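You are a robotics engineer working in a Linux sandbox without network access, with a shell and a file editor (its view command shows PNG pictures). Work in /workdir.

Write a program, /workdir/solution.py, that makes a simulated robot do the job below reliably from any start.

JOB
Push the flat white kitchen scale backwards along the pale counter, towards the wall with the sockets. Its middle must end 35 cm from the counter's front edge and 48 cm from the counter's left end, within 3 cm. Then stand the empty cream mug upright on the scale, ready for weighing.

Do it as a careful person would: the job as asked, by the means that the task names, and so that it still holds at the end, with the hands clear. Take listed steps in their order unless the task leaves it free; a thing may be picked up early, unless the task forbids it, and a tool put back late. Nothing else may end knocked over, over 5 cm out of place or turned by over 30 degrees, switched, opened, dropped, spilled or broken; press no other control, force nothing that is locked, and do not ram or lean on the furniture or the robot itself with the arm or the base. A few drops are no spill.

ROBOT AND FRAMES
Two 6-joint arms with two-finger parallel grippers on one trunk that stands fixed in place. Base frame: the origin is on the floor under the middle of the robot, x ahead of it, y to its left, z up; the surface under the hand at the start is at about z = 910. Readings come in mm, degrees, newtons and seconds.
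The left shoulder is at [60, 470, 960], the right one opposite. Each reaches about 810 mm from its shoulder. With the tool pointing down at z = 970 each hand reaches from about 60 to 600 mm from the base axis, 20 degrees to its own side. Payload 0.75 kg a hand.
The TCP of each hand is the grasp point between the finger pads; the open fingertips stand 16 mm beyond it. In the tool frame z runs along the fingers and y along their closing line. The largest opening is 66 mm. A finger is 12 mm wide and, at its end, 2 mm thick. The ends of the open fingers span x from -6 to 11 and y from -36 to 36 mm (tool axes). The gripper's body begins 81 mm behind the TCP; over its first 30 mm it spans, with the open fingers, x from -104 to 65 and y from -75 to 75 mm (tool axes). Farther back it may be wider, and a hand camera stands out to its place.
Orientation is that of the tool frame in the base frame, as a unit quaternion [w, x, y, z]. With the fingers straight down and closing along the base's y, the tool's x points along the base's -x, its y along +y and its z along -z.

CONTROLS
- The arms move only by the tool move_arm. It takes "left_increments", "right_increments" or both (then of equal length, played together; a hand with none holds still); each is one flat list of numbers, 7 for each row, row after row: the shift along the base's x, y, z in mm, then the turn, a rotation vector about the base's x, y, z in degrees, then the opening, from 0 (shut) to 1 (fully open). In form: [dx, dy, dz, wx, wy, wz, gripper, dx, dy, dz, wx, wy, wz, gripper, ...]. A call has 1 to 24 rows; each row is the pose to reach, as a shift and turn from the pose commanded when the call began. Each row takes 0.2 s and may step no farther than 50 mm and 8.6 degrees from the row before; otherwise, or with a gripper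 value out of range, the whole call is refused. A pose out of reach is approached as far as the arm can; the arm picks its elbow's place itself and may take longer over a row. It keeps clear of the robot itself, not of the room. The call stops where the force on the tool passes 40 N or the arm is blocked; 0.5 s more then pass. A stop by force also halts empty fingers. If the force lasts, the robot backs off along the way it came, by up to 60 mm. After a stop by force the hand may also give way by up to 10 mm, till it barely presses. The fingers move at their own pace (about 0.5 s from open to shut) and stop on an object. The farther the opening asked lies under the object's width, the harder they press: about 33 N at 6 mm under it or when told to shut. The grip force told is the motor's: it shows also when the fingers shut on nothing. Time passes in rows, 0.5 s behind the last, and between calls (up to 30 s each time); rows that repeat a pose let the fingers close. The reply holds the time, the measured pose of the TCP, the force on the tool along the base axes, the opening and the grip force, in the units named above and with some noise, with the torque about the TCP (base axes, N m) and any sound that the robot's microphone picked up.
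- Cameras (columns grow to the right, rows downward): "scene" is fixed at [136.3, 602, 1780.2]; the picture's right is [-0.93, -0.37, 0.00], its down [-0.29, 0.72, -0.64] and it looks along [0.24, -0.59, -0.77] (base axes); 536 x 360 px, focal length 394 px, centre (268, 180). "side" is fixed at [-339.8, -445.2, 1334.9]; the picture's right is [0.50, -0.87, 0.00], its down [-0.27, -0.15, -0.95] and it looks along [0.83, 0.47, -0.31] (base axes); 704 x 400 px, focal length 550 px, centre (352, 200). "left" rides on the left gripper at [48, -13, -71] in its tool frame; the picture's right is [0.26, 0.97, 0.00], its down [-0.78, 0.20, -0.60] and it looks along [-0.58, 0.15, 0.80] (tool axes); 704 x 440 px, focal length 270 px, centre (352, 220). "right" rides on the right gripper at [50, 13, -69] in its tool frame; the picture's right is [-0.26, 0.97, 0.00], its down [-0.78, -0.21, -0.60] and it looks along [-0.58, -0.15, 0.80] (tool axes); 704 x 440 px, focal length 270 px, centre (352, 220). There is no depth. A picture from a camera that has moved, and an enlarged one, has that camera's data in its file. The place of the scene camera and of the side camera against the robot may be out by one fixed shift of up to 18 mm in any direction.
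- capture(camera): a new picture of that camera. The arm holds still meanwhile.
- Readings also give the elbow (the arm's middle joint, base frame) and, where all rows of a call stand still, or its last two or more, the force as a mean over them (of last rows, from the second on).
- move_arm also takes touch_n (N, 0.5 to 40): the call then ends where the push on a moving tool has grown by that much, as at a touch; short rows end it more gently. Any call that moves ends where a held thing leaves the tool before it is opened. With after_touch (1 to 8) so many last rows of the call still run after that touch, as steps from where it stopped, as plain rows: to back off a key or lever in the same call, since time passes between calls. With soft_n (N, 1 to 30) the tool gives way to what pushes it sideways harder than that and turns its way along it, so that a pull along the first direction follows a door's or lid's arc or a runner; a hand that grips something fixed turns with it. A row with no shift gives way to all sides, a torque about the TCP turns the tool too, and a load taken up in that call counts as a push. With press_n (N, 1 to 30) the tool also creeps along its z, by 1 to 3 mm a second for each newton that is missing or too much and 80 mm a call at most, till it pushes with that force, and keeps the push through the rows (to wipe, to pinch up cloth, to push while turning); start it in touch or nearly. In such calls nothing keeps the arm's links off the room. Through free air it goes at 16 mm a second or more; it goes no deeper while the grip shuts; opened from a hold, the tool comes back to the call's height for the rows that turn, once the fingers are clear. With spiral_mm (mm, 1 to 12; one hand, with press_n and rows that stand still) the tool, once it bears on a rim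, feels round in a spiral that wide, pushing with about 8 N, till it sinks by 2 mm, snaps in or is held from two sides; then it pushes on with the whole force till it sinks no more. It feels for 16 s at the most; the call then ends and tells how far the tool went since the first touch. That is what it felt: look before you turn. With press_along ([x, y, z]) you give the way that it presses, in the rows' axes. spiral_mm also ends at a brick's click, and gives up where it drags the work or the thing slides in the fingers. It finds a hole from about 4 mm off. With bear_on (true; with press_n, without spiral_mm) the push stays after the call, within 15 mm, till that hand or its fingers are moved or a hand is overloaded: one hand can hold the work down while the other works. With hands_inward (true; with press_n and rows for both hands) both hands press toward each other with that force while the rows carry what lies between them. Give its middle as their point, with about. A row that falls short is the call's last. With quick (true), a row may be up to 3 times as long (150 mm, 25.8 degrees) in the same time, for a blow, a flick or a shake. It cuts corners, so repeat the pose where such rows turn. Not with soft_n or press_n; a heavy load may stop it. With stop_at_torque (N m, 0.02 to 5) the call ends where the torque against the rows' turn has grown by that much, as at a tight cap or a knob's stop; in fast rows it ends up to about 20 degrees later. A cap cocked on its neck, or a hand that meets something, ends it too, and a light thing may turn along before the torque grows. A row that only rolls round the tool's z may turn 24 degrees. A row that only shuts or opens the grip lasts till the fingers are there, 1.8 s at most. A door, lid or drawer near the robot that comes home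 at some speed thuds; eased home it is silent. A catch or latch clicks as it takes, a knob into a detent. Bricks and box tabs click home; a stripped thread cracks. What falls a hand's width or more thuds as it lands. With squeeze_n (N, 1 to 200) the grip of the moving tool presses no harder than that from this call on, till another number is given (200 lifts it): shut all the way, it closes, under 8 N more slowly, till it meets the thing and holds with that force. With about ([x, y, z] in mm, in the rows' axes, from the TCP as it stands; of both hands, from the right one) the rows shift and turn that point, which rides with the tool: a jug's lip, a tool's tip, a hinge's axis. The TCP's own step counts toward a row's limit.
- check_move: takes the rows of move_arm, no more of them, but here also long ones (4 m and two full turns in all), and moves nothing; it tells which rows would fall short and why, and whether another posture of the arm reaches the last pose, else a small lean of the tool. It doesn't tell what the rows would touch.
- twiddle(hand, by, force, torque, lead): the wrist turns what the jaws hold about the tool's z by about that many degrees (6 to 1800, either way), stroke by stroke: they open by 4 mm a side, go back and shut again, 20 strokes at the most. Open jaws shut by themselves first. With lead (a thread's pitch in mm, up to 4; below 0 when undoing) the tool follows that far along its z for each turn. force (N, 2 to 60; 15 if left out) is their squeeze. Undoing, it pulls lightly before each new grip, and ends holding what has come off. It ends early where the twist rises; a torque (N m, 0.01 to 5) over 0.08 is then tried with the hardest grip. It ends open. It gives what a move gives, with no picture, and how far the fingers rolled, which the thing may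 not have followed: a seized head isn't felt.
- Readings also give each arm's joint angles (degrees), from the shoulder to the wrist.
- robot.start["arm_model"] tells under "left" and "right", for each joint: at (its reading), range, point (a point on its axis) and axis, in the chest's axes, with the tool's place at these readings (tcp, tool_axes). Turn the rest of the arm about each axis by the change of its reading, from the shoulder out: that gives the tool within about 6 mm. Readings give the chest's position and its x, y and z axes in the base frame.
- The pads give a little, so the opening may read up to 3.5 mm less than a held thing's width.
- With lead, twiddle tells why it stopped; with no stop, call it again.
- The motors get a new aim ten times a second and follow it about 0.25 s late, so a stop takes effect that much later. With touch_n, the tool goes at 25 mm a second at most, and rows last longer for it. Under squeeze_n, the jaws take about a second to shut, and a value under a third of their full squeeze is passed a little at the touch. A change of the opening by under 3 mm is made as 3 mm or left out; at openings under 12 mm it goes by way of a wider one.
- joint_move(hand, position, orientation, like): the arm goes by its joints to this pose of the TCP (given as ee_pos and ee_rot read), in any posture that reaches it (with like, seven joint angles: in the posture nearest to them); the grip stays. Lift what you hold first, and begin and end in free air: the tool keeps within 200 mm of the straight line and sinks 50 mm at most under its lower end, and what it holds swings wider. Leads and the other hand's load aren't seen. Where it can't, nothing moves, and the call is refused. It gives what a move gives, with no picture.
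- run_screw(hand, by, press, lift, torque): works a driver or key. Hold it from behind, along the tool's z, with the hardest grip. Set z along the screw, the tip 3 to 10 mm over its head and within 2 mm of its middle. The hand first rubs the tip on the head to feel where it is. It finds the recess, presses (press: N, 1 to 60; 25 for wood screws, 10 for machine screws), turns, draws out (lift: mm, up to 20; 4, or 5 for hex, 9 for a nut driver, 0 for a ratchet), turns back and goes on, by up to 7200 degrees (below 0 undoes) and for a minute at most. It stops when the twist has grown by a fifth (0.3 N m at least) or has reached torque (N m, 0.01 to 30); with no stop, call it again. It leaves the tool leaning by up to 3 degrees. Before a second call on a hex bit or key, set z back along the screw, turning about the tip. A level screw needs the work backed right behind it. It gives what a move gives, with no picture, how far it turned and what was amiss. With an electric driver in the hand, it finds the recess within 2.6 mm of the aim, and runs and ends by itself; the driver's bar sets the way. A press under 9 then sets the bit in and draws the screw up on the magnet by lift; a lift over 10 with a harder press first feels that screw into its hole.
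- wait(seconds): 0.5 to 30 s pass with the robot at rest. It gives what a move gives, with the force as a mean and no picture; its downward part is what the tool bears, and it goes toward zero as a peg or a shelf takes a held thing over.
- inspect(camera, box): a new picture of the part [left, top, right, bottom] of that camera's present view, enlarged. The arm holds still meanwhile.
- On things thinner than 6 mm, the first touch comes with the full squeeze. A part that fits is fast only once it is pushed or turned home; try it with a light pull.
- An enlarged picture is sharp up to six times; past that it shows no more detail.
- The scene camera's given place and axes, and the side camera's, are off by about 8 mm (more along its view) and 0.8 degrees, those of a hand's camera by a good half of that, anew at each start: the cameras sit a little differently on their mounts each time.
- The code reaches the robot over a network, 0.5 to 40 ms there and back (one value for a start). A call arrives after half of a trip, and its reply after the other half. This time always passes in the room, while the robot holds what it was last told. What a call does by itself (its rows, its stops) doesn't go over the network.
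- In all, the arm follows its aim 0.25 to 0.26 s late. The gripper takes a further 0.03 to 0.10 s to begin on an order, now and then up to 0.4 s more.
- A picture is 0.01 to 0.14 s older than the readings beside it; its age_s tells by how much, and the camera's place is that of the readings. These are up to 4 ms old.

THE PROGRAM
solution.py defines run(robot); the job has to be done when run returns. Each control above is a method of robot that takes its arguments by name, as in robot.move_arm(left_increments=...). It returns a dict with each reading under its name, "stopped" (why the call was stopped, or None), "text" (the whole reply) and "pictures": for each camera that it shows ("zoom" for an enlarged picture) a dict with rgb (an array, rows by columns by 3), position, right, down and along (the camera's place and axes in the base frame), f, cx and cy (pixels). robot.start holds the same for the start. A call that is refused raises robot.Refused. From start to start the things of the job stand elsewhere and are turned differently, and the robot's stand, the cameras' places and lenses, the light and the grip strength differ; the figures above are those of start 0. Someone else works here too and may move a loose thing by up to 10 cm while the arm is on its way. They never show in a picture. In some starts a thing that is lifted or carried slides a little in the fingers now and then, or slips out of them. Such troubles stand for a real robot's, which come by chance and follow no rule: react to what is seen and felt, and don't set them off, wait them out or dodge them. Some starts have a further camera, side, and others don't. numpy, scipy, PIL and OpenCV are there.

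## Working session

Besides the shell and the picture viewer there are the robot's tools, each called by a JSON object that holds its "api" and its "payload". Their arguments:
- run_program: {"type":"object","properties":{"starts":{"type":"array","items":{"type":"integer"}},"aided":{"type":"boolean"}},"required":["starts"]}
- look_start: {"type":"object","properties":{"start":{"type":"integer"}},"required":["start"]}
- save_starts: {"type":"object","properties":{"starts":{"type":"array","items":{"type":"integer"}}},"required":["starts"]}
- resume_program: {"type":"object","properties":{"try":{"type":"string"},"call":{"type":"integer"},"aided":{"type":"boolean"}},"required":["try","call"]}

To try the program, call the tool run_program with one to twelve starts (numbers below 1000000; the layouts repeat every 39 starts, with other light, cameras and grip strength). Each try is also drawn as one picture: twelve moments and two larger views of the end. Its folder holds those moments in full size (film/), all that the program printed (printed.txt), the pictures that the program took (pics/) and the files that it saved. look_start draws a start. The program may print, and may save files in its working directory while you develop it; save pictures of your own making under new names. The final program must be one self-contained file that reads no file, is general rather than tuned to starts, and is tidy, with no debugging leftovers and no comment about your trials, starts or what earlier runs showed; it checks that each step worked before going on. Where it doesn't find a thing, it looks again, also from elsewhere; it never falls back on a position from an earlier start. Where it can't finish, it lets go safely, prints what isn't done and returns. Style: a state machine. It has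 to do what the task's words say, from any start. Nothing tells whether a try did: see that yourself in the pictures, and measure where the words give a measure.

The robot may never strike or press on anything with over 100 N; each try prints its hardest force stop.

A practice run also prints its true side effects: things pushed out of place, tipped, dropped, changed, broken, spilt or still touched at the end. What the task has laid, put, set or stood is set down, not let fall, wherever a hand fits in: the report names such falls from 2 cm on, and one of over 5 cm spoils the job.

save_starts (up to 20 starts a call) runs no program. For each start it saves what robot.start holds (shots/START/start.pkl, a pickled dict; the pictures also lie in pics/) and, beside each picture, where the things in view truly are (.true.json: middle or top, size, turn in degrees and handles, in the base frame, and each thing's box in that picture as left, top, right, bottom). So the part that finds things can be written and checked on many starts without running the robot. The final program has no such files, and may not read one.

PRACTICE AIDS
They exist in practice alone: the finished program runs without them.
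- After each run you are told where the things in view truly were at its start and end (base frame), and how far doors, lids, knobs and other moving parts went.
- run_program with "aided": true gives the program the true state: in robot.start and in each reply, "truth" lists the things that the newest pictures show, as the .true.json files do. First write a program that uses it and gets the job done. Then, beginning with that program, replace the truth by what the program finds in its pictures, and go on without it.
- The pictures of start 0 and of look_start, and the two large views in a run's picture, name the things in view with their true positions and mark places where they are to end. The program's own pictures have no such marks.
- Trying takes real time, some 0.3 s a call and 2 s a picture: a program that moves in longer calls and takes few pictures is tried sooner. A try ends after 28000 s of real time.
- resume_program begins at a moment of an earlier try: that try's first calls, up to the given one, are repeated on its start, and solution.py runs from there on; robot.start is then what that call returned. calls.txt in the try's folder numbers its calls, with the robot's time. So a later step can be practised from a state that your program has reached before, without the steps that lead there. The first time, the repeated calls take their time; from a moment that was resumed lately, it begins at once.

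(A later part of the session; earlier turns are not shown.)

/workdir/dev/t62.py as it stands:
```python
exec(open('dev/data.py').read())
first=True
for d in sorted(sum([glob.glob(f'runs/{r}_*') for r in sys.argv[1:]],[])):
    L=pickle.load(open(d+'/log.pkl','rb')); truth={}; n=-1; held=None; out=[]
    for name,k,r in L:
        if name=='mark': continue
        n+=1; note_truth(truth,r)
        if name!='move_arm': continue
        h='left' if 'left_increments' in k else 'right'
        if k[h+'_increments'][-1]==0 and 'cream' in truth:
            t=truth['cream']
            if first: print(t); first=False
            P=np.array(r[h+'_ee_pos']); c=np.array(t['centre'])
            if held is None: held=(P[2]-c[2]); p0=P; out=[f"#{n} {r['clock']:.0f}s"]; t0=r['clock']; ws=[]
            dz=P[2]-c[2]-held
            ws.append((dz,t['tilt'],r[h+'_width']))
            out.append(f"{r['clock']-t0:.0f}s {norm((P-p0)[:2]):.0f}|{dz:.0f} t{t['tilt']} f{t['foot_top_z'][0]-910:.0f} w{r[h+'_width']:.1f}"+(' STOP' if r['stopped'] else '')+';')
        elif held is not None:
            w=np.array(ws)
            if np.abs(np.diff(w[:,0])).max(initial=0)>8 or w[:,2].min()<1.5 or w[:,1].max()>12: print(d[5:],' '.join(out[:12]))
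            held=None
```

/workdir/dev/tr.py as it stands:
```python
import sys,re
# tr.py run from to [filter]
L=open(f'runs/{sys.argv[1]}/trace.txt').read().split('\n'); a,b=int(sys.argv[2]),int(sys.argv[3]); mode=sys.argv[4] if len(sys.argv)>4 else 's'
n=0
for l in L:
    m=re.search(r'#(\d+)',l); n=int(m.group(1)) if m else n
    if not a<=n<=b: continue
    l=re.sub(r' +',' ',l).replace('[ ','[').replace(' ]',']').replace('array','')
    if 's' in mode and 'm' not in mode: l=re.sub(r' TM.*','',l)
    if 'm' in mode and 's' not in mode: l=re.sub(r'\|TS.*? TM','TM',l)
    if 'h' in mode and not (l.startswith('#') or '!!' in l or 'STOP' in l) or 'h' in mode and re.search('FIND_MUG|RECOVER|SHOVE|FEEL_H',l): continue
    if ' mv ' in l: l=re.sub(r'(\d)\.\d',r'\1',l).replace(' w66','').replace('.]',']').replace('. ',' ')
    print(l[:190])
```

```bash
cd /workdir && cat dev/p7*.py
```

```text
# ---------------------------------------------------------------- planning

FREE_DEPTH, LANE_HALF_WIDTH, LANE_FLARE = 277.0, 175.0, 90.0


@dataclass
class Room:
    """What the hands have to keep clear of. The back of the counter, where the appliances stand,
    counts as taken but for a lane to the scale's goal. litter holds points of flat things near the scale."""
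    goal: np.ndarray = None
    mugs: tuple = ()
    glare: np.ndarray = None
    litter: tuple = ()

    @property
    def front(self):
        return COUNTER_FRONT if self.goal is None else self.goal[0] - GOAL_FROM_CORNER[0]

    def clearance(self, points):
        """For each set of points, the least distance of them from the mugs and the back of the counter."""
        return np.minimum(self.back_clearance(points), self.mug_clearance(points))

    def back_clearance(self, points):
        ahead = self.front + FREE_DEPTH - points[..., 0]
        lane = -np.inf if self.goal is None else LANE_HALF_WIDTH - np.abs(points[..., 1] - self.goal[1])
        return np.maximum(np.maximum(ahead, lane), (ahead + lane + LANE_FLARE) / np.sqrt(2)).min(-1)

    def litter_clearance(self, points):
        low = points[points[..., 2] < COUNTER_Z + 17][:, None, :2]
        return norm(low - np.reshape(self.litter, (-1, 2))).min(initial=1e3)

    def mug_clearance(self, points):
        least = np.full(points.shape[:-2], 1e3)
        for mug in self.mugs:
            least = np.minimum(least, mug.distance(points).min(-1))
        return least

    def hides(self, eyes, points):
        """For each eye and each point, whether a mug stands between them or the lamp's glare lies on the point."""
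        hidden = np.zeros((len(eyes), len(points)), bool)
        if self.glare is not None:
            hidden |= norm(unit(points - eyes[:, None]) - unit(self.glare - eyes)[:, None]) < rad(10)
        for mug in self.mugs:
            rays = eyes[:, None] - points
            level = rays[..., :2] * np.clip((mug.rim - points[:, 2]) / rays[..., 2], 0, 1)[..., None]
            nearest = np.clip(((mug.xy - points[:, :2]) * level).sum(-1) / (norm(level) ** 2 + 1e-6), 0, 1)
            gaps = norm(points[:, :2] + nearest[..., None] * level - mug.xy)
            hidden |= (gaps < MUG_RADIUS + 6) & (points[:, 2] < mug.rim - 35)
        return hidden


def in_free_air(hull):
    return (hull[..., 2].min(-1) >= FREE_AIR_Z - 1) & (hull[..., 0].max(-1) <= FREE_AIR_X + 1)


def way_out(arm, room, position, axes):
    """Where the best straight way from a pose into the free air ends; the hand isn't turned on it."""
    hull = placed(arm.hull(), position, axes)
    if in_free_air(hull):
        return position
    angles = grid(bearing(arm.shoulder - position) + rad(span(75, 15)), rad(np.arange(20, 91, 10))).reshape(-1, 2)
    ways = at_height(direction(angles[:, 0]) * np.cos(angles[:, 1:]), np.sin(angles[:, 1]))
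    lengths = np.maximum((FREE_AIR_Z - hull[:, 2].min()) / ways[:, 2],
                         (hull[:, 0].max() - FREE_AIR_X) / np.maximum(-ways[:, 0], 0.01))
    shifts = (lengths[:, None] * np.linspace(0, 1, 13)[1:])[..., None] * ways[:, None]
    spare = arm.solve(position + shifts, axes)[1].min(1)
    clear = np.minimum(room.clearance(hull + shifts[:, :, None]), 30)
    return position + shifts[np.argmax(clear.min(1) + clear.mean(1) + 3 * np.minimum(spare, 8) - lengths / 30), -1]


def choose_lookout(arm, room, poses, needed, wanted, tried, cost):
    """The best of these poses for a picture that shows the needed points, and many of the wanted ones; or None.

    cost(eyes, axes) tells what else speaks against a pose; places near the eyes tried before are shunned."""
    positions, axes = poses
    if not len(positions):
        return None
    eyes = positions + axes @ arm.camera.position
    margins = np.minimum(arm.margins(positions, axes, needed), 7) * ~room.hides(eyes, needed)
    seen = (arm.margins(positions, axes, wanted) > 3) & ~room.hides(eyes, wanted)
    costs = (cost(eyes, axes) + (7 - margins.min(1)) / 3 + (7 - margins.mean(1)) - 2 * seen.mean(1)
             + 0.15 * np.abs(arm.solve(positions, axes)[0] - arm.joints).sum(1))
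    for eye in tried:
        costs += 3 * (norm(eyes - eye) < 0.25 * (eye[2] - COUNTER_Z))
    for k in np.argsort(costs)[:3000]:
        hull = placed(arm.hull(), positions[k], axes[k])
        if room.clearance(hull) > 20 and hull[:, 2].min() > SCALE_Z + 40:
            return positions[k], axes[k]
    return None


def scale_marks(scale):
    corners = grid([-98.0, -74.0], [-66.0, 32.0]).reshape(-1, 2)
    return at_height(scale.outward(np.concatenate([corners, [DISPLAY, LOGO + [0, 21], LOGO - [0, 21]]])), SCALE_Z)


def survey_pose(arm, room, scale, corner, tried):
    """A pose high up, about midway between the scale and the counter's corner, that shows them both."""
    needed = np.concatenate([scale_marks(scale), at_height(corner + [[0, 0], [80, 0], [0, -120]], COUNTER_Z)])
    edges = corner + [[0, -200], [0, -280], [0, -360], [0, -440], [130, 0], [180, 0], [0, 70], [80, 70]]
    wanted = at_height(np.concatenate([edges, scale.outward([[-130, -140], [-40, -150]])]), COUNTER_Z)
    middle = (scale.xy[1] + corner[1]) / 2
    poses = arm.lookouts(np.concatenate([needed, wanted]).mean(0), [COUNTER_FRONT + 25, middle - 200, 1200],
                         [COUNTER_FRONT + 140, middle + 200, 1460])
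    return choose_lookout(arm, room, poses, needed, wanted, tried,
                          lambda eyes, _: np.abs(eyes[:, 1] - middle) / 200 + np.maximum(1330 - eyes[:, 2], 0) / 100)


def overhead_pose(arm, room, needed, wanted, tried):
    """A pose for a steep look down at some points."""
    middle = needed.mean(0)
    poses = arm.lookouts(middle, middle + [-300, -200, 180], middle + [120, 350, 380])
    return choose_lookout(arm, room, poses, needed, wanted, tried, lambda eyes, _: norm(eyes[:, :2] - middle[:2]) / 120)


def close_pose(arm, room, position, axes, needed, heights, tried):
    """A pose much like the given one, some way over it, from which the needed points are in sight."""
    def cost(eyes, others):
        shift = eyes - others @ arm.camera.position - position
        return norm(shift[:, :2]) / 90 + shift[:, 2] / 120 + norm(rotation_vector(others @ axes.T)) / rad(16)

    return choose_lookout(arm, room, arm.poses_over(position, axes, *heights), needed, needed, tried, cost)


# ---------------------------------------------------------------- planning the pushes

PUSH_Z, LITTER_GAP = COUNTER_Z + 7.5, 16.0
TIP_FRONT, TIP_BACK = FINGER[2] * [1, 0, 1], FINGER[1] * [1, 0, 1]

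# The fingers' way down to the scale, and away from it: mm ahead of the first touch, mm over the pushing height.
RUN_UP = np.array([[-40.0, 42.0], [-26.0, 14.0], [-14.0, 2.0]])
RUN_OUT = np.array([[-10.0, 22.0], [-30.0, 48.0]])

# The scale may veer; a long push leaves this much for one that corrects it.
LAST_PUSH = 70.0


@dataclass
class Hold(Place):
    """A way to set the open fingers against the scale so that it can't turn, in its axes:
    the middle between the tips and their heading, the way that the scale then goes, and what speaks against it."""
    way: float = 0.0
    cost: float = 0.0


def scale_holds():
    """The holds against the scale's front or sides, and astride its front corners."""
    holds = []
    for way, offset in product(rad([0, 90, -90]), (0, -18, 18)):
        middle = Place(-SCALE_HALF * direction(way), way).outward([0.0, offset])
        holds.append(Hold(middle, way, way, abs(way) / 2 + abs(offset) / 30))
    for side, heading in product((1, -1), rad(np.arange(24, 67, 6))):
        gap = FULL_OPENING * direction(heading)[::-1]
        holds.append(Hold((gap / 2 - SCALE_HALF) * [1, side], side * heading, side * bearing(SCALE_HALF - gap),
                          (heading / rad(24) - 45 / 24) ** 8))
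    return holds


@dataclass
class Push:
    arm: Arm
    hold: Hold
    tilt: float
    length: float
    on_top: bool = False
    cost: float = np.inf
    start: np.ndarray = None

    def pose(self, scale, along, height=0.0):
        """The tool's pose so far from its first touch. It comes at a side squarely, at a corner aslant."""
        axes, along = tool_axes(scale.yaw + self.hold.yaw, self.tilt), np.asarray(along, float)[..., None]
        approach, way = direction(scale.yaw + np.array([rad(45) * round(self.hold.yaw / rad(45)), self.hold.way]))
        tips = scale.outward(self.hold.xy) + along * np.where(along < 0, approach, way)
        return at_height(tips - (axes @ TIP_FRONT)[:2], PUSH_Z + height - (axes @ (TIP_FRONT + TIP_BACK))[2] / 2), axes

    def poses(self, scale):
        """The poses of the whole push: the run-up, the stroke and the touch that finds the height."""
        stroke = grid(np.linspace(0, self.length, 2 + int(self.length / 25)), [0.0])[:, 0]
        positions, axes = self.pose(scale, *np.concatenate([RUN_UP, stroke]).T)
        return np.concatenate([positions, [self.touch_pose(scale)[0]]]), axes

    def touch_pose(self, scale):
        """The fingertips on the counter before the scale or, where there is no room, on its bare top."""
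        position, axes = self.pose(scale, -28.0)
        if self.on_top:
            return at_height(scale.outward([-54.0, 0.0]), SCALE_Z) - axes @ TIP_BACK, axes
        return at_height(position[:2], COUNTER_Z - (axes @ TIP_BACK)[2]), axes

    def litter_clearance(self, room, scale):
        return room.litter_clearance(placed(finger_points(FULL_OPENING), *self.poses(scale)))


def plan_leg(arms, room, scale, hold, length):
    """One straight push as it is best made, or None if it can't be."""
    shifts = np.linspace(0, length, 2 + int(length / 20))[:, None, None] * direction(scale.yaw + hold.way)
    outline = np.linspace(scale_outline(16), np.roll(scale_outline(16), 1, 0), 9).reshape(-1, 2)
    swept = at_height(scale.outward(outline) + shifts, SCALE_Z)
    mugs, back = room.mug_clearance(swept), room.back_clearance(swept)
    if mugs.min() < min(10, mugs[0] - 1) or mugs.min() <= 0 or back.min() < min(0, back[0] - 1):
        return None
    best = None
    for arm, tilt in product(arms, rad(np.arange(0, 43, 6))):
        push = Push(arm, hold, tilt, length)
        tips = placed(FINGER[1] * [[1, 1, 1], [1, -1, 1]], *push.touch_pose(scale))
        push.on_top = tips[:, 0].max() < room.front + 25 or room.litter_clearance(tips) < 25
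        positions, axes = push.poses(scale)
        joints, spare = arm.solve(positions, axes)
        push.cost = (tilt / rad(24) - 0.7) ** 2 + max(50 - spare.min(), 0) / 25 + max(25 - mugs.min(), 0) / 25
        if spare.min() > 10 and np.abs(joints[:, 5]).max() < rad(145) and (not best or push.cost < best.cost):
            clear = room.clearance(placed(arm.hull(), positions, axes)).min()
            push.cost += max(30 - clear, 0) / 10 + max(LITTER_GAP - push.litter_clearance(room, scale), 0) ** 2 / 15
            if clear > 10 and (not best or push.cost < best.cost):
                best = push
    return best


def push_sequences(scale, goal):
    """Single pushes and pairs of them that end at the goal or near it, with the cost of each, the cheapest first.

    A very short first push may do nothing, and a long last one that goes far sideways leaves no way to correct it."""
    holds, sequences, worst_miss = scale_holds(), [], min(norm(goal - scale.xy) - 5, GOAL_TOLERANCE - 3)
    ways = direction(scale.yaw + np.array([hold.way for hold in holds]))
    wanted = goal - scale.xy + np.concatenate([[[0, 0]], 10 * RING[::6], 18 * RING[3::6], 25 * RING[::4]])
    for chosen in map(list, [*permutations(range(len(holds)), 1), *permutations(range(len(holds)), 2)]):
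        if len(chosen) == 1 or abs(np.linalg.det(ways[chosen])) > 0.25:
            lengths = wanted @ np.linalg.pinv(ways[chosen])
            misses = norm(scale.xy + lengths @ ways[chosen] - goal)
            steepness = max(abs(holds[chosen[-1]].way) - rad(38), 0) / rad(6)
            costs = (sum(1 + holds[k].cost for k in chosen) + (misses / 6) ** 2
                     + min(steepness, 2) ** 2 * lengths[:, -1] / 130 + np.maximum(30 - lengths[:, :-1], 0).sum(1) / 10)
            for i in np.flatnonzero((lengths[:, -1] > 8) & (lengths[:, :-1] > 18).all(1) & (misses < worst_miss)):
                sequences.append((costs[i], [(holds[k], length) for k, length in zip(chosen, lengths[i])]))
    return sorted(sequences, key=lambda sequence: sequence[0])


def plan_push(arms, room, scale, most=np.inf):
    """The first of the pushes to the goal, with the cost of all; None unless that is under most."""
    best, too_long = None, {}
    for cost, legs in push_sequences(scale, room.goal):
        place, pushes = scale, []
        for hold, length in legs:
            end = Place(place.xy + length * direction(scale.yaw + hold.way), scale.yaw)
            key = id(hold), *(np.round(end.xy) if pushes else ())
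            if cost >= most or length >= too_long.get(key, np.inf):
                break
            push = plan_leg(arms, room, place, hold, length)
            if push is None:
                too_long[key] = length
                break
            cost, place, pushes = cost + push.cost, end, pushes + [push]
        if len(pushes) == len(legs) and cost < most:
            best, most = replace(pushes[0], cost=cost), cost
            if len(legs) == 1 and best.length > 2 * LAST_PUSH:
                best.length -= LAST_PUSH
    return best


# ---------------------------------------------------------------- planning the mug's way

# A carried mug has room under it to slide in the fingers without dragging; it comes lower over its target.
CARRY_GAP, LAST_GAP = 30.0, 17.0
LEAST_SPARE, EASY_REACH = 22.0, 700.0


@dataclass
class Pinch:
    """A grip on a mug's wall, one finger inside, on the hand's left (side 1) or right; the hand leans along it."""
    arm: Arm
    side: int
    tilt: float

    def pose(self, xy, rim, heading):
        axes = tool_axes(heading, self.tilt)
        wall = (MUG_RADIUS - MUG_WALL / 2) * direction(heading + self.side * np.pi / 2)
        depth = np.interp(self.tilt, rad([20, 45]), [15.0, 9.0])
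        return at_height(xy + wall + 7 * np.tan(self.tilt) * direction(heading), rim - depth) - axes @ [3, 0, 2], axes

    def held(self):
        """The mug where it should hang in the hand as that stands now."""
        middle = self.arm.position - self.pose(np.zeros(2), 0.0, bearing(self.arm.axes[:, 1]) - np.pi / 2)[0]
        return Mug(middle[:2], None, middle[2])

    def clear_of(self, position, axes):
        """The pose with the fingers just drawn out of the mug, from that of the grip."""
        back = 10 * np.tan(self.tilt) * direction(bearing(axes[..., 1]) - np.pi / 2)
        return position + at_height(-back, 42.0), axes


@dataclass
class Carry:
    pinch: Pinch
    heading: float
    turn: float
    via: np.ndarray
    target: Mug
    cost: float

    def way(self, mug, scale):
        """Middles, rim heights and headings from over the mug's place to over its target, low over what lies below."""
        stops = np.array([mug.xy, self.via, self.target.xy])
        marks = np.concatenate([[0], np.cumsum(norm(np.diff(stops, axis=0)) + 1e-6)])
        along = np.linspace(0, marks[-1], 2 + int(max(marks[-1] / 18, abs(self.turn) / rad(5))))
        xy = np.stack([np.interp(along, marks, column) for column in stops.T], -1)
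        below = np.interp(from_scale(scale, xy) - MUG_RADIUS, [20, 65], [SCALE_Z, COUNTER_Z])
        gaps = np.interp(marks[-1] - along, [0, 35], [LAST_GAP, CARRY_GAP])
        return xy, below + gaps + MUG_HEIGHT, self.heading + self.turn * along / marks[-1]


def carried_points(xy, rims, yaws):
    """Points low on the outline of a mug with its handle, for each of its places."""
    handle = np.array([[HANDLE_REACH], [60.0]]) * direction(yaws)[:, None]
    outline = np.concatenate([np.broadcast_to(MUG_RADIUS * RING[::3], (len(xy), 16, 2)), handle], 1)
    return at_height(xy[:, None] + outline, rims[:, None] - 60)


def pinch_costs(pinch, room, mug, headings, least_spare):
    """What speaks against each heading for a pinch on a mug that stands in a place.

    An arm near its full stretch is hard to steer, and its friction then reads as a large force."""
    arm, costs = pinch.arm, np.full(len(headings), np.inf)
    positions, axes = pinch.pose(mug.xy, mug.rim, headings)
    joints, spare = arm.solve(positions, axes)
    for higher in ((positions + LAST_GAP * UP, axes), pinch.clear_of(positions, axes)):
        spare = np.minimum(spare, arm.solve(*higher)[1])
    able = (spare > least_spare) & (np.abs(joints[:, 5]) < rad(140)) & (np.abs(joints[:, 3]) < rad(100))
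    if mug.yaw is not None:
        able &= np.abs(wrap(headings + pinch.side * np.pi / 2 - mug.yaw)) > rad(45)
    hull = placed(arm.hull(), positions[able], axes[able])
    clear = room.clearance(hull)
    if mug.yaw is not None:
        clear = np.minimum(clear, mug.handle_distance(hull).min(-1) + 4)
    strain = (np.maximum(36 - spare[able], 0) / 13) ** 2
    costs[able] = np.where(clear > 10, np.maximum(28 - clear, 0) / 12 + strain, np.inf)
    return costs


def plan_carry(arms, room, scale, mug, targets):
    """The best way to take the mug to one of the targets (pairs of a cost and a place); or None.

    The room must not hold this mug itself."""
    headings, options = rad(np.arange(-180, 180, 6.0)), []
    for arm, side, tilt in product(arms, (1, -1), rad(np.arange(6, 49, 3))):
        pinch = Pinch(arm, side, tilt)
        picks = pinch_costs(pinch, room, mug, headings, LEAST_SPARE) + (tilt / rad(26)) ** 3
        if np.isfinite(picks).any():
            for cost, target in targets:
                turns = wrap(headings - headings[:, None])
                costs = cost + picks[:, None] + pinch_costs(pinch, room, target, headings, 6) + np.abs(turns) / rad(150)
                for i in np.argsort(costs.min(1))[:6]:
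                    j = np.argmin(costs[i])
                    options.append(Carry(pinch, headings[i], turns[i, j], mug.xy, target, costs[i, j]))
    for carry in sorted((c for c in options if c.cost < np.inf), key=lambda c: c.cost)[:150]:
        end, midway, arm = carry.target.xy, (mug.xy + carry.target.xy) / 2, carry.pinch.arm
        for via in np.array([midway, [min(mug.xy[0], room.front + 175), end[1] + 50], [room.front + 58, midway[1]]]):
            carry.via = via
            xy, rims, heading = carry.way(mug, scale)
            positions, axes = carry.pinch.pose(xy, rims, heading)
            joints, spare = arm.solve(positions, axes)
            load = room.clearance(carried_points(xy, rims, mug.yaw + heading - carry.heading))
            if (spare.min() > 4 and np.abs(np.diff(joints, axis=0)).max() < rad(20)
                    and load.min() > min(15, load[0] - 1)
                    and room.clearance(placed(arm.hull(MUG_WALL), positions, axes)).min() > 10):
                return carry
    return None


def scale_targets(scale, arms):
    """Places for the mug on the scale: its middle or, where that is far to reach, some way toward the nearer shoulder."""
    toward = min((arm.shoulder[:2] - scale.xy for arm in arms), key=norm)
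    offsets = max(norm(toward) - EASY_REACH, 0) + np.array([0, 12, 24])
    return [((offset / 15) ** 2, Mug(scale.xy + offset * unit(toward), None, SCALE_Z + MUG_HEIGHT))
            for offset in offsets if offset < 55]


def free_spots(room, scale, mug):
    """Places on the counter's front where the mug can stand for a while, the near and roomy ones first."""
    spots = grid(room.front + np.array([72, 127, 182]), room.goal[1] + np.arange(-150, 401, 50)).reshape(-1, 2)
    gaps = np.minimum(from_scale(scale, spots), room.mug_clearance(at_height(spots[:, None], COUNTER_Z)))
    ways = norm(spots - mug.xy)
    order = np.argsort(ways + 5 * np.maximum(HANDLE_REACH + 15 - gaps, 0))
    return [Mug(spots[k], None) for k in order if gaps[k] > MUG_RADIUS + 22 and ways[k] > 40]


def on_scale(mug, scale):
    return bool(mug.rim > COUNTER_Z + MUG_HEIGHT and (np.abs(scale.inward(mug.xy)) < SCALE_HALF - MUG_RADIUS).all())


def plan_loading(arms, room, scale, mug):
    """The carry that brings the mug onto the scale or, where that is hard, to a spot from which it is easier."""
    targets = scale_targets(scale, arms)
    best = plan_carry(arms, room, scale, mug, targets)
    least = best.cost if best else np.inf
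    if not best or best.pinch.tilt > rad(43):
        for spot in free_spots(room, scale, mug)[:14]:
            first = plan_carry(arms, room, scale, mug, [(0.0, spot)])
            then = first and plan_carry(arms, room, scale, Mug(spot.xy, mug.yaw + first.turn), targets)
            if then and first.cost + then.cost + 1.5 < least:
                best, least = first, first.cost + then.cost + 1.5
    return best


def plan_placing(arms, room, scale, mug):
    """The next push or, if the mug is in the way of a much better one, the carry that takes it away; or None."""
    push = None if mug.rim > COUNTER_Z + MUG_HEIGHT else plan_push(arms, replace(room, mugs=(*room.mugs, mug)), scale)
    most = push.cost - 3 if push else np.inf
    unhindered, best = plan_push(arms, room, scale, most), None
    for spot in free_spots(room, scale, mug) if unhindered else ():
        turned_away = replace(room, mugs=(*room.mugs, Mug(spot.xy, bearing(spot.xy - scale.xy))))
        carry = (plan_leg(arms, turned_away, scale, unhindered.hold, unhindered.length)
                 and plan_carry(arms, room, scale, mug, [(0.0, spot)]))
        if carry and (not best or carry.cost < best.cost - 1):
            cleared = replace(room, mugs=(*room.mugs, Mug(spot.xy, mug.yaw + carry.turn)))
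            if plan_push(arms, cleared, scale, min(most, unhindered.cost + 2)):
                best = carry
        if best and best.cost < 3.5:
            break
    return best or push
```

```bash
cd /workdir && cat dev/p8*.py
```

```text
# ---------------------------------------------------------------- moving and looking

class Setback(Exception):
    """A step went otherwise than planned; the job looks afresh and goes on from what it sees."""


class Hands:
    """Moves the arms and takes pictures."""

    def __init__(self, robot):
        self.robot = robot
        self.arms = self.left, self.right = Arm("left", robot.start), Arm("right", robot.start)

    def read(self, reply):
        for arm in self.arms:
            arm.read(reply)
        return reply

    def capture(self, camera):
        return self.robot.capture(camera=camera)["pictures"][camera]

    def look(self, arm):
        return arm.view(self.capture(arm.name))

    def play(self, arm, path):
        """Moves along a path of joints; False if the robot stopped on the way."""
        held, aims, stopped = arm.holds(), arm.aims([*path, path[-1]]), None
        while aims and not stopped:
            rows, aims = arm.rows(aims[:24]), aims[24:]
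            stopped = self.read(self.robot.move_arm(**{arm.name + "_increments": rows}))["stopped"]
        if stopped:
            arm.halt()
        if held and not arm.holds():
            raise Setback("the mug slipped out")
        return not stopped

    def move(self, arm, way):
        """Moves through the air on the path that way() gives. As friction alone can stop it, it tries again."""
        patience = 6
        while patience > 0:
            before = arm.position
            if self.play(arm, way()):
                return arm.learn_sag()
            patience -= 1 if norm(arm.position - before) > 5 else 2
        raise Setback(f"the {arm.name} hand was stopped on its way")

    def glide(self, arm, position, axes, step=25.0):
        self.move(arm, lambda: arm.line(position, axes, step))

    def settle(self, arm, position, axes, step=15.0):
        for _ in range(3):
            self.glide(arm, position, axes, step)
            if norm(arm.position - position) < 3:
                break
        if norm(arm.position - position) > 10:
            raise Setback(f"the {arm.name} hand doesn't get to its place")

    def feel_down(self, arm, position, axes):
        """Lowers the hand till something holds it back, as it should near this pose, and eases off there.

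        The soft joints keep the touch light; near the shoulder they are stiffer, so the steps are shorter there."""
        step = np.interp(norm(position[:2] - arm.shoulder[:2]), [300, 550], [4.5, 8.0])
        for k, depth in enumerate(np.arange(-12, 32, step)):
            before, aim = arm.position[2], position - depth * UP
            arrived = self.play(arm, arm.line(aim, axes, 4.0 if k else 8.0))
            behind = arm.position[2] - aim[2]
            stalled = depth > 0 and before - arm.position[2] < 0.3 * step and behind > 0.9 * step
            if behind > (3 if k else 6) and arm.force[2] > 19 or stalled and (arrived or step < 6):
                arm.heading_for = arm.joints
                self.play(arm, [arm.joints])
                return
            if arrived and not k:
                arm.learn_sag()
        raise Setback(f"the {arm.name} hand felt nothing under it")

    def travel(self, arm, room, position, axes):
        """Goes to a pose: straight where that is short and clear, else by way of the free air."""
        positions, turns = map(np.array, zip(*between((arm.position, arm.axes), (position, axes), 25.0)))
        hull = placed(arm.hull(), positions, turns)
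        if (len(positions) > 7 or room.clearance(hull).min() < 15 or hull[..., 2].min() < SCALE_Z + 25
                or arm.solve(positions, turns)[1].min() < 5):
            if not in_free_air(placed(arm.hull(), arm.position, arm.axes)):
                self.glide(arm, way_out(arm, room, arm.position, arm.axes), arm.axes)
            entry = way_out(arm, room, position, axes)
            arm.sag *= min(1, rad(1.5) / (np.abs(arm.sag).max() + 1e-9))
            self.move(arm, lambda: arm.swing(entry, axes))
            if norm(entry - position) < 1:
                return
        self.glide(arm, position, axes)

    def park(self, arm, room):
        position = np.array([270.0, 480.0 * arm.side, FREE_AIR_Z + 85])
        if norm(arm.position - position) > 40:
            self.travel(arm, room, position, tool_axes(0.0, rad(10)))

    def look_from(self, arm, room, pose, tried, as_read=True):
        """Takes a picture from a pose, with the other arm out of the way, and notes its eye as tried."""
        if pose is None:
            raise Setback("there is no place to look from")
        self.park(self.right if arm is self.left else self.left, room)
        self.travel(arm, room, *pose)
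        if as_read:
            arm.distrust()
        view = self.look(arm)
        tried.append(view.position)
        return view

    def grip(self, arm, opening):
        arm.opening = opening
        self.read(self.robot.move_arm(**{arm.name + "_increments": arm.rows([arm.aim] * 4)}))


# ---------------------------------------------------------------- the job

class Job:
    """The state machine. Each state is a method that gives the next state, or None at the end.

    tried holds where each state has looked from since something was last moved, so that it looks from elsewhere."""
    MOST_STEPS, MOST_SETBACKS, MOST_PUSHES = 160, 12, 12

    def __init__(self, robot):
        self.hands = Hands(robot)
        self.scale = self.goal = self.mug = self.plan = self.pinch = None
        self.mug_seen = self.fumbled = False
        self.other_mugs, self.litter, self.corners, self.glares = [], [], [], []
        self.tried = defaultdict(list)
        self.pushes = self.setbacks = 0
        self.undone = ["the scale isn't at its place", "the mug isn't on the scale"]

    def run(self):
        # A picture that makes no sense can also show as an error in the numerics.
        troubles = Setback, self.hands.robot.Refused, ValueError, IndexError, cv2.error
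        state = self.search
        for _ in range(self.MOST_STEPS):
            try:
                state = state()
            except troubles as trouble:
                print(f"{state.__name__}: {trouble}")
                self.setbacks += 1
                state = self.recover if self.setbacks <= self.MOST_SETBACKS else None
            if state is None:
                break
        for step in (self.let_go, self.park):
            try:
                step()
            except troubles as trouble:
                print(f"{step.__name__}: {trouble}")
        print("Not done: " + "; ".join(self.undone) if self.undone else "Done.")

    # ------------------------------------------------------------ what is known

    def room(self, *mugs):
        glare = np.median(self.glares, 0) if self.glares else None
        return Room(self.goal, (*self.other_mugs, *filter(None, mugs)), glare, self.litter)

    def miss(self):
        return norm(self.goal - self.scale.xy)

    def loaded(self):
        """Whether the mug stands well on the scale; one that slipped onto it is set down afresh."""
        return on_scale(self.mug, self.scale) and not self.fumbled

    def sight_scale(self, view, around):
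        """Fits the scale in a picture from high up, and notes the mugs and where the lamp's glare falls."""
        glare = find_glare(view)
        if glare is not None:
            self.glares.append(glare)
        fit = find_scale(view, around, (260, 280))
        if fit:
            self.scale = fit[1]
            self.hands.left.trust(fit[0])
            self.note_mugs(fit[0])
        return fit

    def corner_guess(self, attempt):
        """Where the counter's corner was seen, or else one of the places beyond the things on it where it may be."""
        if self.corners and attempt % 4 != 3:
            return self.corners[-1]
        nearest = max([self.scale.xy[1] + 480, *(mug.xy[1] + 130 for mug in self.room(self.mug).mugs)])
        return np.array([COUNTER_FRONT, nearest + (0, 100, 200, 50, -100)[attempt % 5]])

    def note_mugs(self, view):
        middle = np.array([COUNTER_FRONT + 230, view.position[1]])
        for kind, mug in find_mugs(view, self.scale, middle, (230, 480))[::-1]:
            for old in self.room(self.mug).mugs:
                if mug.yaw is None and norm(old.xy - mug.xy) < 25:
                    mug.yaw = old.yaw
            if kind == "cream":
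                self.mug, self.mug_seen = mug, True
                self.other_mugs = [old for old in self.other_mugs if norm(old.xy - mug.xy) > MUG_RADIUS]
            elif not self.mug or norm(self.mug.xy - mug.xy) > MUG_RADIUS:
                self.other_mugs = [old for old in self.other_mugs if norm(old.xy - mug.xy) > 120] + [mug]

    # ------------------------------------------------------------ states that look

    def search(self):
        """Finds the scale: where it was last, where the fixed cameras suggest, or anywhere along the counter."""
        hands, arm, tried = self.hands, self.hands.left, self.tried["search"]
        middle = np.array([COUNTER_FRONT + 190, 0.0])
        guesses = [guess for camera in ("scene", "side") if camera in hands.robot.start["pictures"]
                   for guess in scale_candidates(View.of(hands.capture(camera)), middle, (230, 450)) if guess[0] > 0.8]
        places = [self.scale, *(place for _, place in sorted(guesses, key=lambda guess: -guess[0])[:1])]
        for spot in [place.xy for place in places if place] + [middle + [0, y] for y in (-150, 50, -270, 200, -50)]:
            needed, wanted = (at_height(spot + radius * RING[::6], SCALE_Z) for radius in (115, 210))
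            room = self.room(self.mug)
            pose = overhead_pose(arm, room, needed, wanted, tried)
            if pose and self.sight_scale(hands.look_from(arm, room, pose, tried), spot):
                return self.survey
        raise Setback("the scale isn't to be seen")

    def survey(self):
        """Measures the scale's place from the counter's corner; two pictures must agree on that corner."""
        arm, tried, misses, self.mug_seen = self.hands.left, self.tried["survey"], 0, False
        for attempt in range(8):
            room = self.room(self.mug)
            pose = survey_pose(arm, room, self.scale, self.corner_guess(attempt), tried)
            read = self.hands.look_from(arm, room, pose, tried)
            fit = self.sight_scale(read, self.scale.xy)
            if fit is None:
                misses += 1
                if misses == 3:
                    return self.search
                continue
            measured = measure_counter(read, *fit, self.room(self.mug).mugs)
            if measured:
                view, self.scale, corner, doubt = measured
                agreed = any(norm(corner - earlier) < 25 for earlier in self.corners)
                self.corners.append(corner)
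                if agreed and doubt < 6 + attempt and ("logo" in fit[2] or attempt > 2):
                    arm.trust(view)
                    self.note_mugs(view)
                    self.litter = find_litter(view, self.scale, self.room(self.mug).mugs, corner[0])
                    self.goal = corner + GOAL_FROM_CORNER
                    return self.find_mug
        raise Setback("the counter's corner isn't to be made out")

    def find_mug(self):
        """Looks down at the cream mug till its place, its handle and its neighbours are known."""
        arm, tried = self.hands.left, self.tried["find_mug"]
        spots = [self.mug.xy] if self.mug else []
        spots += [self.goal + [-225, y] for y in (250, 80, 380, -100)] + [self.scale.xy]
        for looks in range(9):
            if self.mug_seen and (self.loaded() and self.miss() <= GOAL_TOLERANCE
                                  or self.mug.yaw is not None and (self.other_mugs or looks > 1)):
                return self.choose
            if self.mug_seen and looks > 3:
                self.mug.yaw = bearing(self.mug.xy - tried[-1][:2])
                return self.choose
            if not (self.mug_seen or spots):
                break
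            spot = self.mug.xy if self.mug_seen else spots.pop(0)
            needed, wanted = (at_height(spot + radius * RING[::6], COUNTER_Z + MUG_HEIGHT) for radius in (75, 170))
            room = self.room(self.mug)
            pose = overhead_pose(arm, room, needed, wanted, tried)
            if pose:
                self.note_mugs(self.hands.look_from(arm, room, pose, tried, as_read=False))
        self.fumbled = False
        raise Setback("the cream mug isn't to be seen standing")

    def choose(self):
        """Judges what is still to do, and plans the next push or carry."""
        arms, miss, loaded = self.hands.arms, self.miss(), self.loaded()
        self.undone = ([f"the scale is {miss:.0f} mm from its place"] * int(miss > GOAL_TOLERANCE)
                       + ["the mug isn't on the scale"] * (not loaded))
        good_enough = GOAL_TOLERANCE if loaded else min(11 + 1.5 * self.pushes, GOAL_TOLERANCE - 6)
        if miss > good_enough and self.pushes < self.MOST_PUSHES:
            self.plan = plan_placing(arms, self.room(), self.scale, self.mug)
            if isinstance(self.plan, Push):
                return self.push
            if self.plan and miss > GOAL_TOLERANCE - 8:
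                return self.pick_up
        if loaded:
            return None
        self.plan = plan_loading(arms, self.room(), self.scale, self.mug)
        return self.plan and self.pick_up

    # ------------------------------------------------------------ states that push the scale

    def push(self):
        """Checks the scale from close by, which also shows how the hand stands, and brings the hand before it."""
        hands, push, arm, tried = self.hands, self.plan, self.plan.arm, self.tried["push"]
        room, planned, self.fumbled = self.room(self.mug), self.scale, False
        arm.distrust()
        for attempt in range(4):
            pose = close_pose(arm, room, *push.pose(planned, RUN_UP[1, 0]), scale_marks(planned), (70, 260), tried)
            fit = find_scale(hands.look_from(arm, room, pose, tried), planned.xy, (230, 230))
            if fit and ("logo" in fit[2] or attempt):
                break
        else:
            raise Setback("the scale doesn't show from close by")
        view, self.scale, _ = fit
        twist = wrap(planned.yaw - self.scale.yaw)
        seen = Place(Place(view.pivot[:2], twist).outward(self.scale.xy - view.pivot[:2]), planned.yaw)
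        if norm(seen.xy - planned.xy) > 2 * FRAME_SLACK or abs(twist) > rad(9):
            raise Setback("the scale isn't where it was")
        arm.trust(view.corrected(0.0, twist * UP))
        self.scale, push.start = seen, planned.xy
        hands.travel(arm, room, *push.pose(seen, *RUN_UP[0]))
        self.check_scale(arm)
        return self.feel_height

    def check_scale(self, arm):
        """Makes sure that the scale lies where the hand is making for, and refines its place.

        The farther off its button is, the more of what shows comes from the camera's tilt."""
        drift = scale_drift(self.hands.look(arm), self.scale, 20)
        if drift is None:
            raise Setback("the scale isn't before the fingers")
        weight = np.interp(norm(self.plan.hold.xy - BUTTON), [60, 140], [0.9, 0.25])
        self.scale = Place(self.scale.xy + weight * drift, self.scale.yaw)

    def feel_height(self):
        """The scale is too flat for the height that pictures give, so the fingertips find it by a light touch."""
        hands, push, arm = self.hands, self.plan, self.plan.arm
        position, axes = push.touch_pose(self.scale)
        hands.glide(arm, position + 24 * UP, axes)
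        self.check_scale(arm)
        hands.feel_down(arm, position, axes)
        if arm.position[2] > position[2] + 14:
            hands.glide(arm, arm.position + 30 * UP, axes)
            raise Setback("the fingers came down on something")
        arm.correct(at_height(arm.position[:2], position[2]), arm.axes)
        hands.glide(arm, position + 32 * UP, axes)
        return self.shove

    def shove(self):
        """Slides the scale in short strokes, for as long as a look after each shows that it goes along.

        Where the look shows that the fingers lost some way before they met it, they make up for that."""
        hands, push, arm = self.hands, self.plan, self.plan.arm
        for station in RUN_UP[:-1]:
            hands.glide(arm, *push.pose(self.scale, *station), 12.0)
            self.check_scale(arm)
        start, way, stops, lost = self.scale, direction(self.scale.yaw + push.hold.way), 0, 0.0
        hands.glide(arm, *push.pose(start, *RUN_UP[-1]), 8.0)
        self.pushes += 1
        length = max(push.length - max((start.xy - push.start) @ way - FRAME_SLACK, 0), 0)
        strokes = list(np.linspace(0, length, 2 + int(length / 30)))
        while strokes and stops < 6:
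            before, (position, axes) = arm.position, push.pose(start, strokes[0] + lost, 1.5 * min(stops, 2))
            arrived = hands.play(arm, arm.line(position, axes, 8.0))
            behind = position - arm.position
            self.scale = Place(start.xy + max(strokes[0] - behind[:2] @ way, 0) * way, start.yaw)
            drift = scale_drift(hands.look(arm), self.scale, 20)
            if drift is None or norm(drift - (drift @ way) * way) > 10 or lost - drift @ way > 26:
                break
            if not arrived:
                stops += 1 if norm(arm.position - before) > 4 else 3
            elif norm(behind) < 15:
                arm.learn_sag()
            extra = min(-drift @ way, arm.solve(*push.pose(start, length + lost))[1] - 3)
            if strokes[0] and extra > 5:
                lost += extra
            elif arrived or behind[:2] @ way < 8:
                del strokes[0]
        for station in RUN_OUT:
            hands.glide(arm, *push.pose(self.scale, *station), 12.0)
        self.tried.clear()
        return self.survey

    # ------------------------------------------------------------ states that move the mug

    def sight_mug(self, view):
        """Refines the mug's place and the hand's pose from a close picture; False if the mug doesn't show.

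        A mug that slipped near the scale's edge may stand on either side of it or lean; then its rim has to do."""
        astride = self.fumbled and from_scale(self.scale, self.mug.xy) < MUG_RADIUS + FRAME_SLACK
        rims = np.linspace(COUNTER_Z, SCALE_Z, 3) + MUG_HEIGHT if astride else [self.mug.rim]
        candidates = [(score, Mug(xy, self.mug.yaw, rim))
                      for rim in rims for score, xy in rim_candidates(view, self.mug.xy, (130, 130), rim)[:4]]
        for score, seen in sorted(candidates, key=lambda candidate: -candidate[0]):
            kind, near = mug_kind(view, seen), norm(seen.xy - self.mug.xy) < 2 * FRAME_SLACK
            if score > 0.4 and (kind == "cream" or near and kind is None):
                fit = fit_mug(view, seen) or astride and kind and (view, seen)
                if fit:
                    view, self.mug = fit
                    if not near:
                        self.mug.yaw = None
                        raise Setback("the mug isn't where it was")
                    self.plan.pinch.arm.trust(view)
                    return True
        return False

    def pick_up(self):
        """Checks the mug from close by and pinches its wall."""
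        hands, carry, tried = self.hands, self.plan, self.tried["pick_up"]
        pinch, arm = carry.pinch, carry.pinch.arm
        room, rim = self.room(self.mug), at_height(self.mug.xy + MUG_RADIUS * RING[::6], self.mug.rim)
        arm.distrust()
        for _ in range(3):
            pose = close_pose(arm, room, *pinch.pose(self.mug.xy, self.mug.rim, carry.heading), rim, (70, 200), tried)
            if self.sight_mug(hands.look_from(arm, room, pose, tried)):
                break
        else:
            raise Setback("the mug doesn't show from close by")
        if arm.solve(*pinch.pose(self.mug.xy, self.mug.rim + LAST_GAP, carry.heading))[1] < LEAST_SPARE - 6:
            return self.choose
        hands.glide(arm, *pinch.clear_of(*pinch.pose(self.mug.xy, self.mug.rim, carry.heading)), 15.0)
        self.sight_mug(hands.look(arm))
        self.pinch = pinch
        hands.settle(arm, *pinch.pose(self.mug.xy, self.mug.rim, carry.heading), 10.0)
        hands.grip(arm, 0.0)
        if not arm.holds():
            raise Setback("the fingers missed the mug's wall")
        return self.carry

    def carry(self):
        """Lifts the mug a little and takes it over its target in stages, higher once it has slid in the fingers."""
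        hands, pinch, arm = self.hands, self.pinch, self.pinch.arm
        xy, rims, headings = self.plan.way(self.mug, self.scale)
        hands.settle(arm, *pinch.pose(xy[0], rims[0], headings[0]), 8.0)
        for part in np.array_split(np.arange(1, len(xy)), 1 + len(xy) // 4):
            lift = np.clip(1.3 * mug_droop(hands.look(arm), pinch.held()), 0, 14)
            path = arm.solve(*pinch.pose(xy[part], rims[part] + lift, headings[part]))[0]
            self.mug = replace(self.mug, xy=xy[part].mean(0))
            hands.move(arm, lambda: path[np.argmin(norm(path - arm.joints)):])
        return self.set_down

    def set_down(self):
        """Lowers the mug till it stands, and lets it go."""
        carry, target = self.plan, self.plan.target
        self.hands.feel_down(self.pinch.arm, *self.pinch.pose(target.xy, target.rim, carry.heading + carry.turn))
        self.mug, self.fumbled = replace(target, yaw=self.mug.yaw + carry.turn), False
        self.release()
        return self.survey

    def release(self):
        pinch, arm, self.pinch = self.pinch, self.pinch.arm, None
        self.tried.clear()
        self.hands.grip(arm, FULL_OPENING)
        self.hands.glide(arm, *pinch.clear_of(arm.position, arm.axes), 10.0)

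    # ------------------------------------------------------------ states after a setback and at the end

    def recover(self):
        """Looks afresh. After a slip the scale is still where it was measured, but the mug may hide its marks."""
        self.fumbled, self.mug_seen = self.fumbled or self.pinch is not None, False
        self.let_go()
        return self.find_mug if self.fumbled else self.survey if self.scale else self.search

    def let_go(self):
        """Sets down what the hand may hold, just where it is."""
        if self.pinch:
            arm = self.pinch.arm
            with suppress(Setback):
                if arm.holds():
                    self.hands.feel_down(arm, arm.position - 12 * UP, arm.axes)
            self.release()

    def park(self):
        for arm in self.hands.arms:
            self.hands.park(arm, self.room(self.mug))


def run(robot):
    Job(robot).run()
```

```bash
cd /workdir && cat runs/022_start95/printed.txt; python dev/tr.py 022_start95 0 80 h | head -80; python dev/t62.py 022; python dev/t63.py 022
```

```text
push: the scale isn't before the fingers
Not done: the scale is 55 mm from its place
#0 0s SEARCH |TS[559. 47.]0 TM[301.5 230.5] z910.0 t0
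#5 10s SURVEY |TS[559. 47.]0 d[0.8 -10.7]-1.6 TM[301.5 230.5] z910.0 t0
#9 19s CHOOSE miss[68.7 24.5] others[([484. , 448.8])] lit123 |TS[559. 47.]0 d[7.1 -0.8]-0.2 TM[301.5 230.5] z910.0 t0 d[7. 0.8]0
#9 19s PUSH right hold30 tilt42 len72 top0 |TS[559. 47.]0 d[7.1 -0.8]-0.2 TM[301.5 230.5] z910.0 t0 d[7. 0.8]0
 !! Setback("the scale isn't before the fingers")
#16 35s SURVEY |TS[647. 25.]-2 d[-79.2 12.4]1.8 TM[301.5 230.5] z910.0 t0 d[7. 0.8]0
#22 50s CHOOSE miss[-21.6 45.2] others[([482.5, 446.])] lit53 |TS[647. 25.]-2 d[7.1 -5.7]0.5 TM[301.5 230.5] z910.0 t0 d[4. -3.5]0
#22 50s PICK_UP left s1 t48 h30 turn-48 to[617.7 47.]1023.0 |TS[647. 25.]-2 d[7.1 -5.7]0.5 TM[301.5 230.5] z910.0 t0 d[4. -3.5]0
#29 68s CARRY |TS[647. 25.]-2 d[7.1 -5.7]0.5 TM[309.3 230.8] z910.0 t2 d[-8.7 -13.9]-9
#42 78s SET_DOWN |TS[647. 25.]-2 d[7.1 -5.7]0.5 TM[633.6 49.5] z934.0 t2 d[-31.5 6.5]37
#48 86s SURVEY |TS[647. 25.]-2 d[7.1 -5.7]0.5 TM[636.4 50.2] z928.0 t0 d[-18.8 -3.2]-5
#57 106s CHOOSE miss[-22.5 49.7] others[([478. , 444.8])] lit347 |TS[647. 25.]-2 d[6.5 -5.1]-0.4 TM[636.4 50.2] z928.0 t0 d[8.1 -10.8]13
#59 113s END |TS[647. 25.]-2 d[6.5 -5.1]-0.4 TM[636.4 50.2] z928.0 t0 d[8.1 -10.8]13
{'name': 'mug', 'centre': [495.0, 71.0, 958.0], 'size': [116.0, 78.0, 95.0], 'yaw': 141.0, 'tilt': 0, 'foot_top_z': [910.0, 1005.0], 'handles': [[453.0, 105.0, 966.0]]}
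022_start40 #17 54s 0s 0|0 t0 f0 w0.0;
022_start40 #184 317s 0s 0|0 t2 f-1 w6.5; 2s 6|31 t0 f0 w0.0 STOP;
022_start40 #200 350s 0s 0|0 t2 f-2 w5.7; 2s 5|0 t2 f26 w5.7; 3s 70|3 t4 f10 w5.2; 5s 138|49 t0 f0 w0.0 STOP;
022_start40 #227 404s 0s 0|0 t2 f-2 w8.1; 2s 3|2 t2 f22 w7.8; 2s 1|2 t2 f25 w7.8; 3s 4|6 t12 f10 w6.0; 5s 70|6 t13 f34 w5.7; 6s 120|6 t13 f40 w5.7; 8s 172|6 t13 f46 w5.7; 9s 225|6 t12 f40 w5.7; 11s 279|6 t12 f27 w5.7; 12s 276|6 t12 f12 w5.7; 13s 279|6 t12 f7 w5.7;
022_start52 #143 229s 0s 0|0 t2 f-2 w8.1; 2s 3|-0 t2 f28 w8.1; 3s 2|-1 t2 f23 w8.1; 4s 4|-1 t2 f35 w8.1; 5s 72|2 t10 f32 w5.5; 7s 122|2 t11 f38 w5.5; 8s 174|1 t11 f47 w5.5; 9s 227|0 t12 f47 w5.5; 11s 279|-0 t12 f43 w5.5; 12s 333|-0 t12 f30 w5.5; 13s 327|-1 t12 f17 w5.5;
022_start85 #118 163s 0s 0|0 t0 f0 w0.0;
022_start86 #109 170s 0s 0|0 t0 f0 w3.8; 2s 4|-0 t0 f28 w3.8; 3s 53|-1 t1 f22 w3.8; 4s 104|17 t3 f2 w3.8; 5s 107|15 t0 f0 w3.8; 7s 107|16 t0 f0 w3.6; 8s 107|16 t0 f0 w3.6;
022_start95 #29 68s 0s 0|0 t2 f0 w7.4; 2s 4|15 t5 f14 w4.7; 3s 78|19 t6 f7 w3.4; 5s 155|19 t5 f21 w3.4; 6s 214|20 t4 f34 w3.4; 7s 271|21 t3 f40 w3.4; 9s 328|21 t3 f25 w3.4; 10s 386|22 t2 f24 w3.4; 11s 391|20 t2 f17 w3.4; 13s 389|19 t2 f17 w3.4; 14s 390|19 t2 f17 w3.4;
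24 24 short mean/sd 0.1917278836462284 2.1618207415767587 | minus last 0.5667278836462284 2.9707149629616296 | minus (last-first) 0.5250612169795618 2.7653650455443484
0 2 -0.3 1.2 -0.3 1.2
18 17 0.2 2.3 0.2 2.2
24 1 -2.2 0.0 -4.2 0.0
30 2 0.2 0.2 1.7 1.7
36 2 1.9 2.1 5.9 4.1
```

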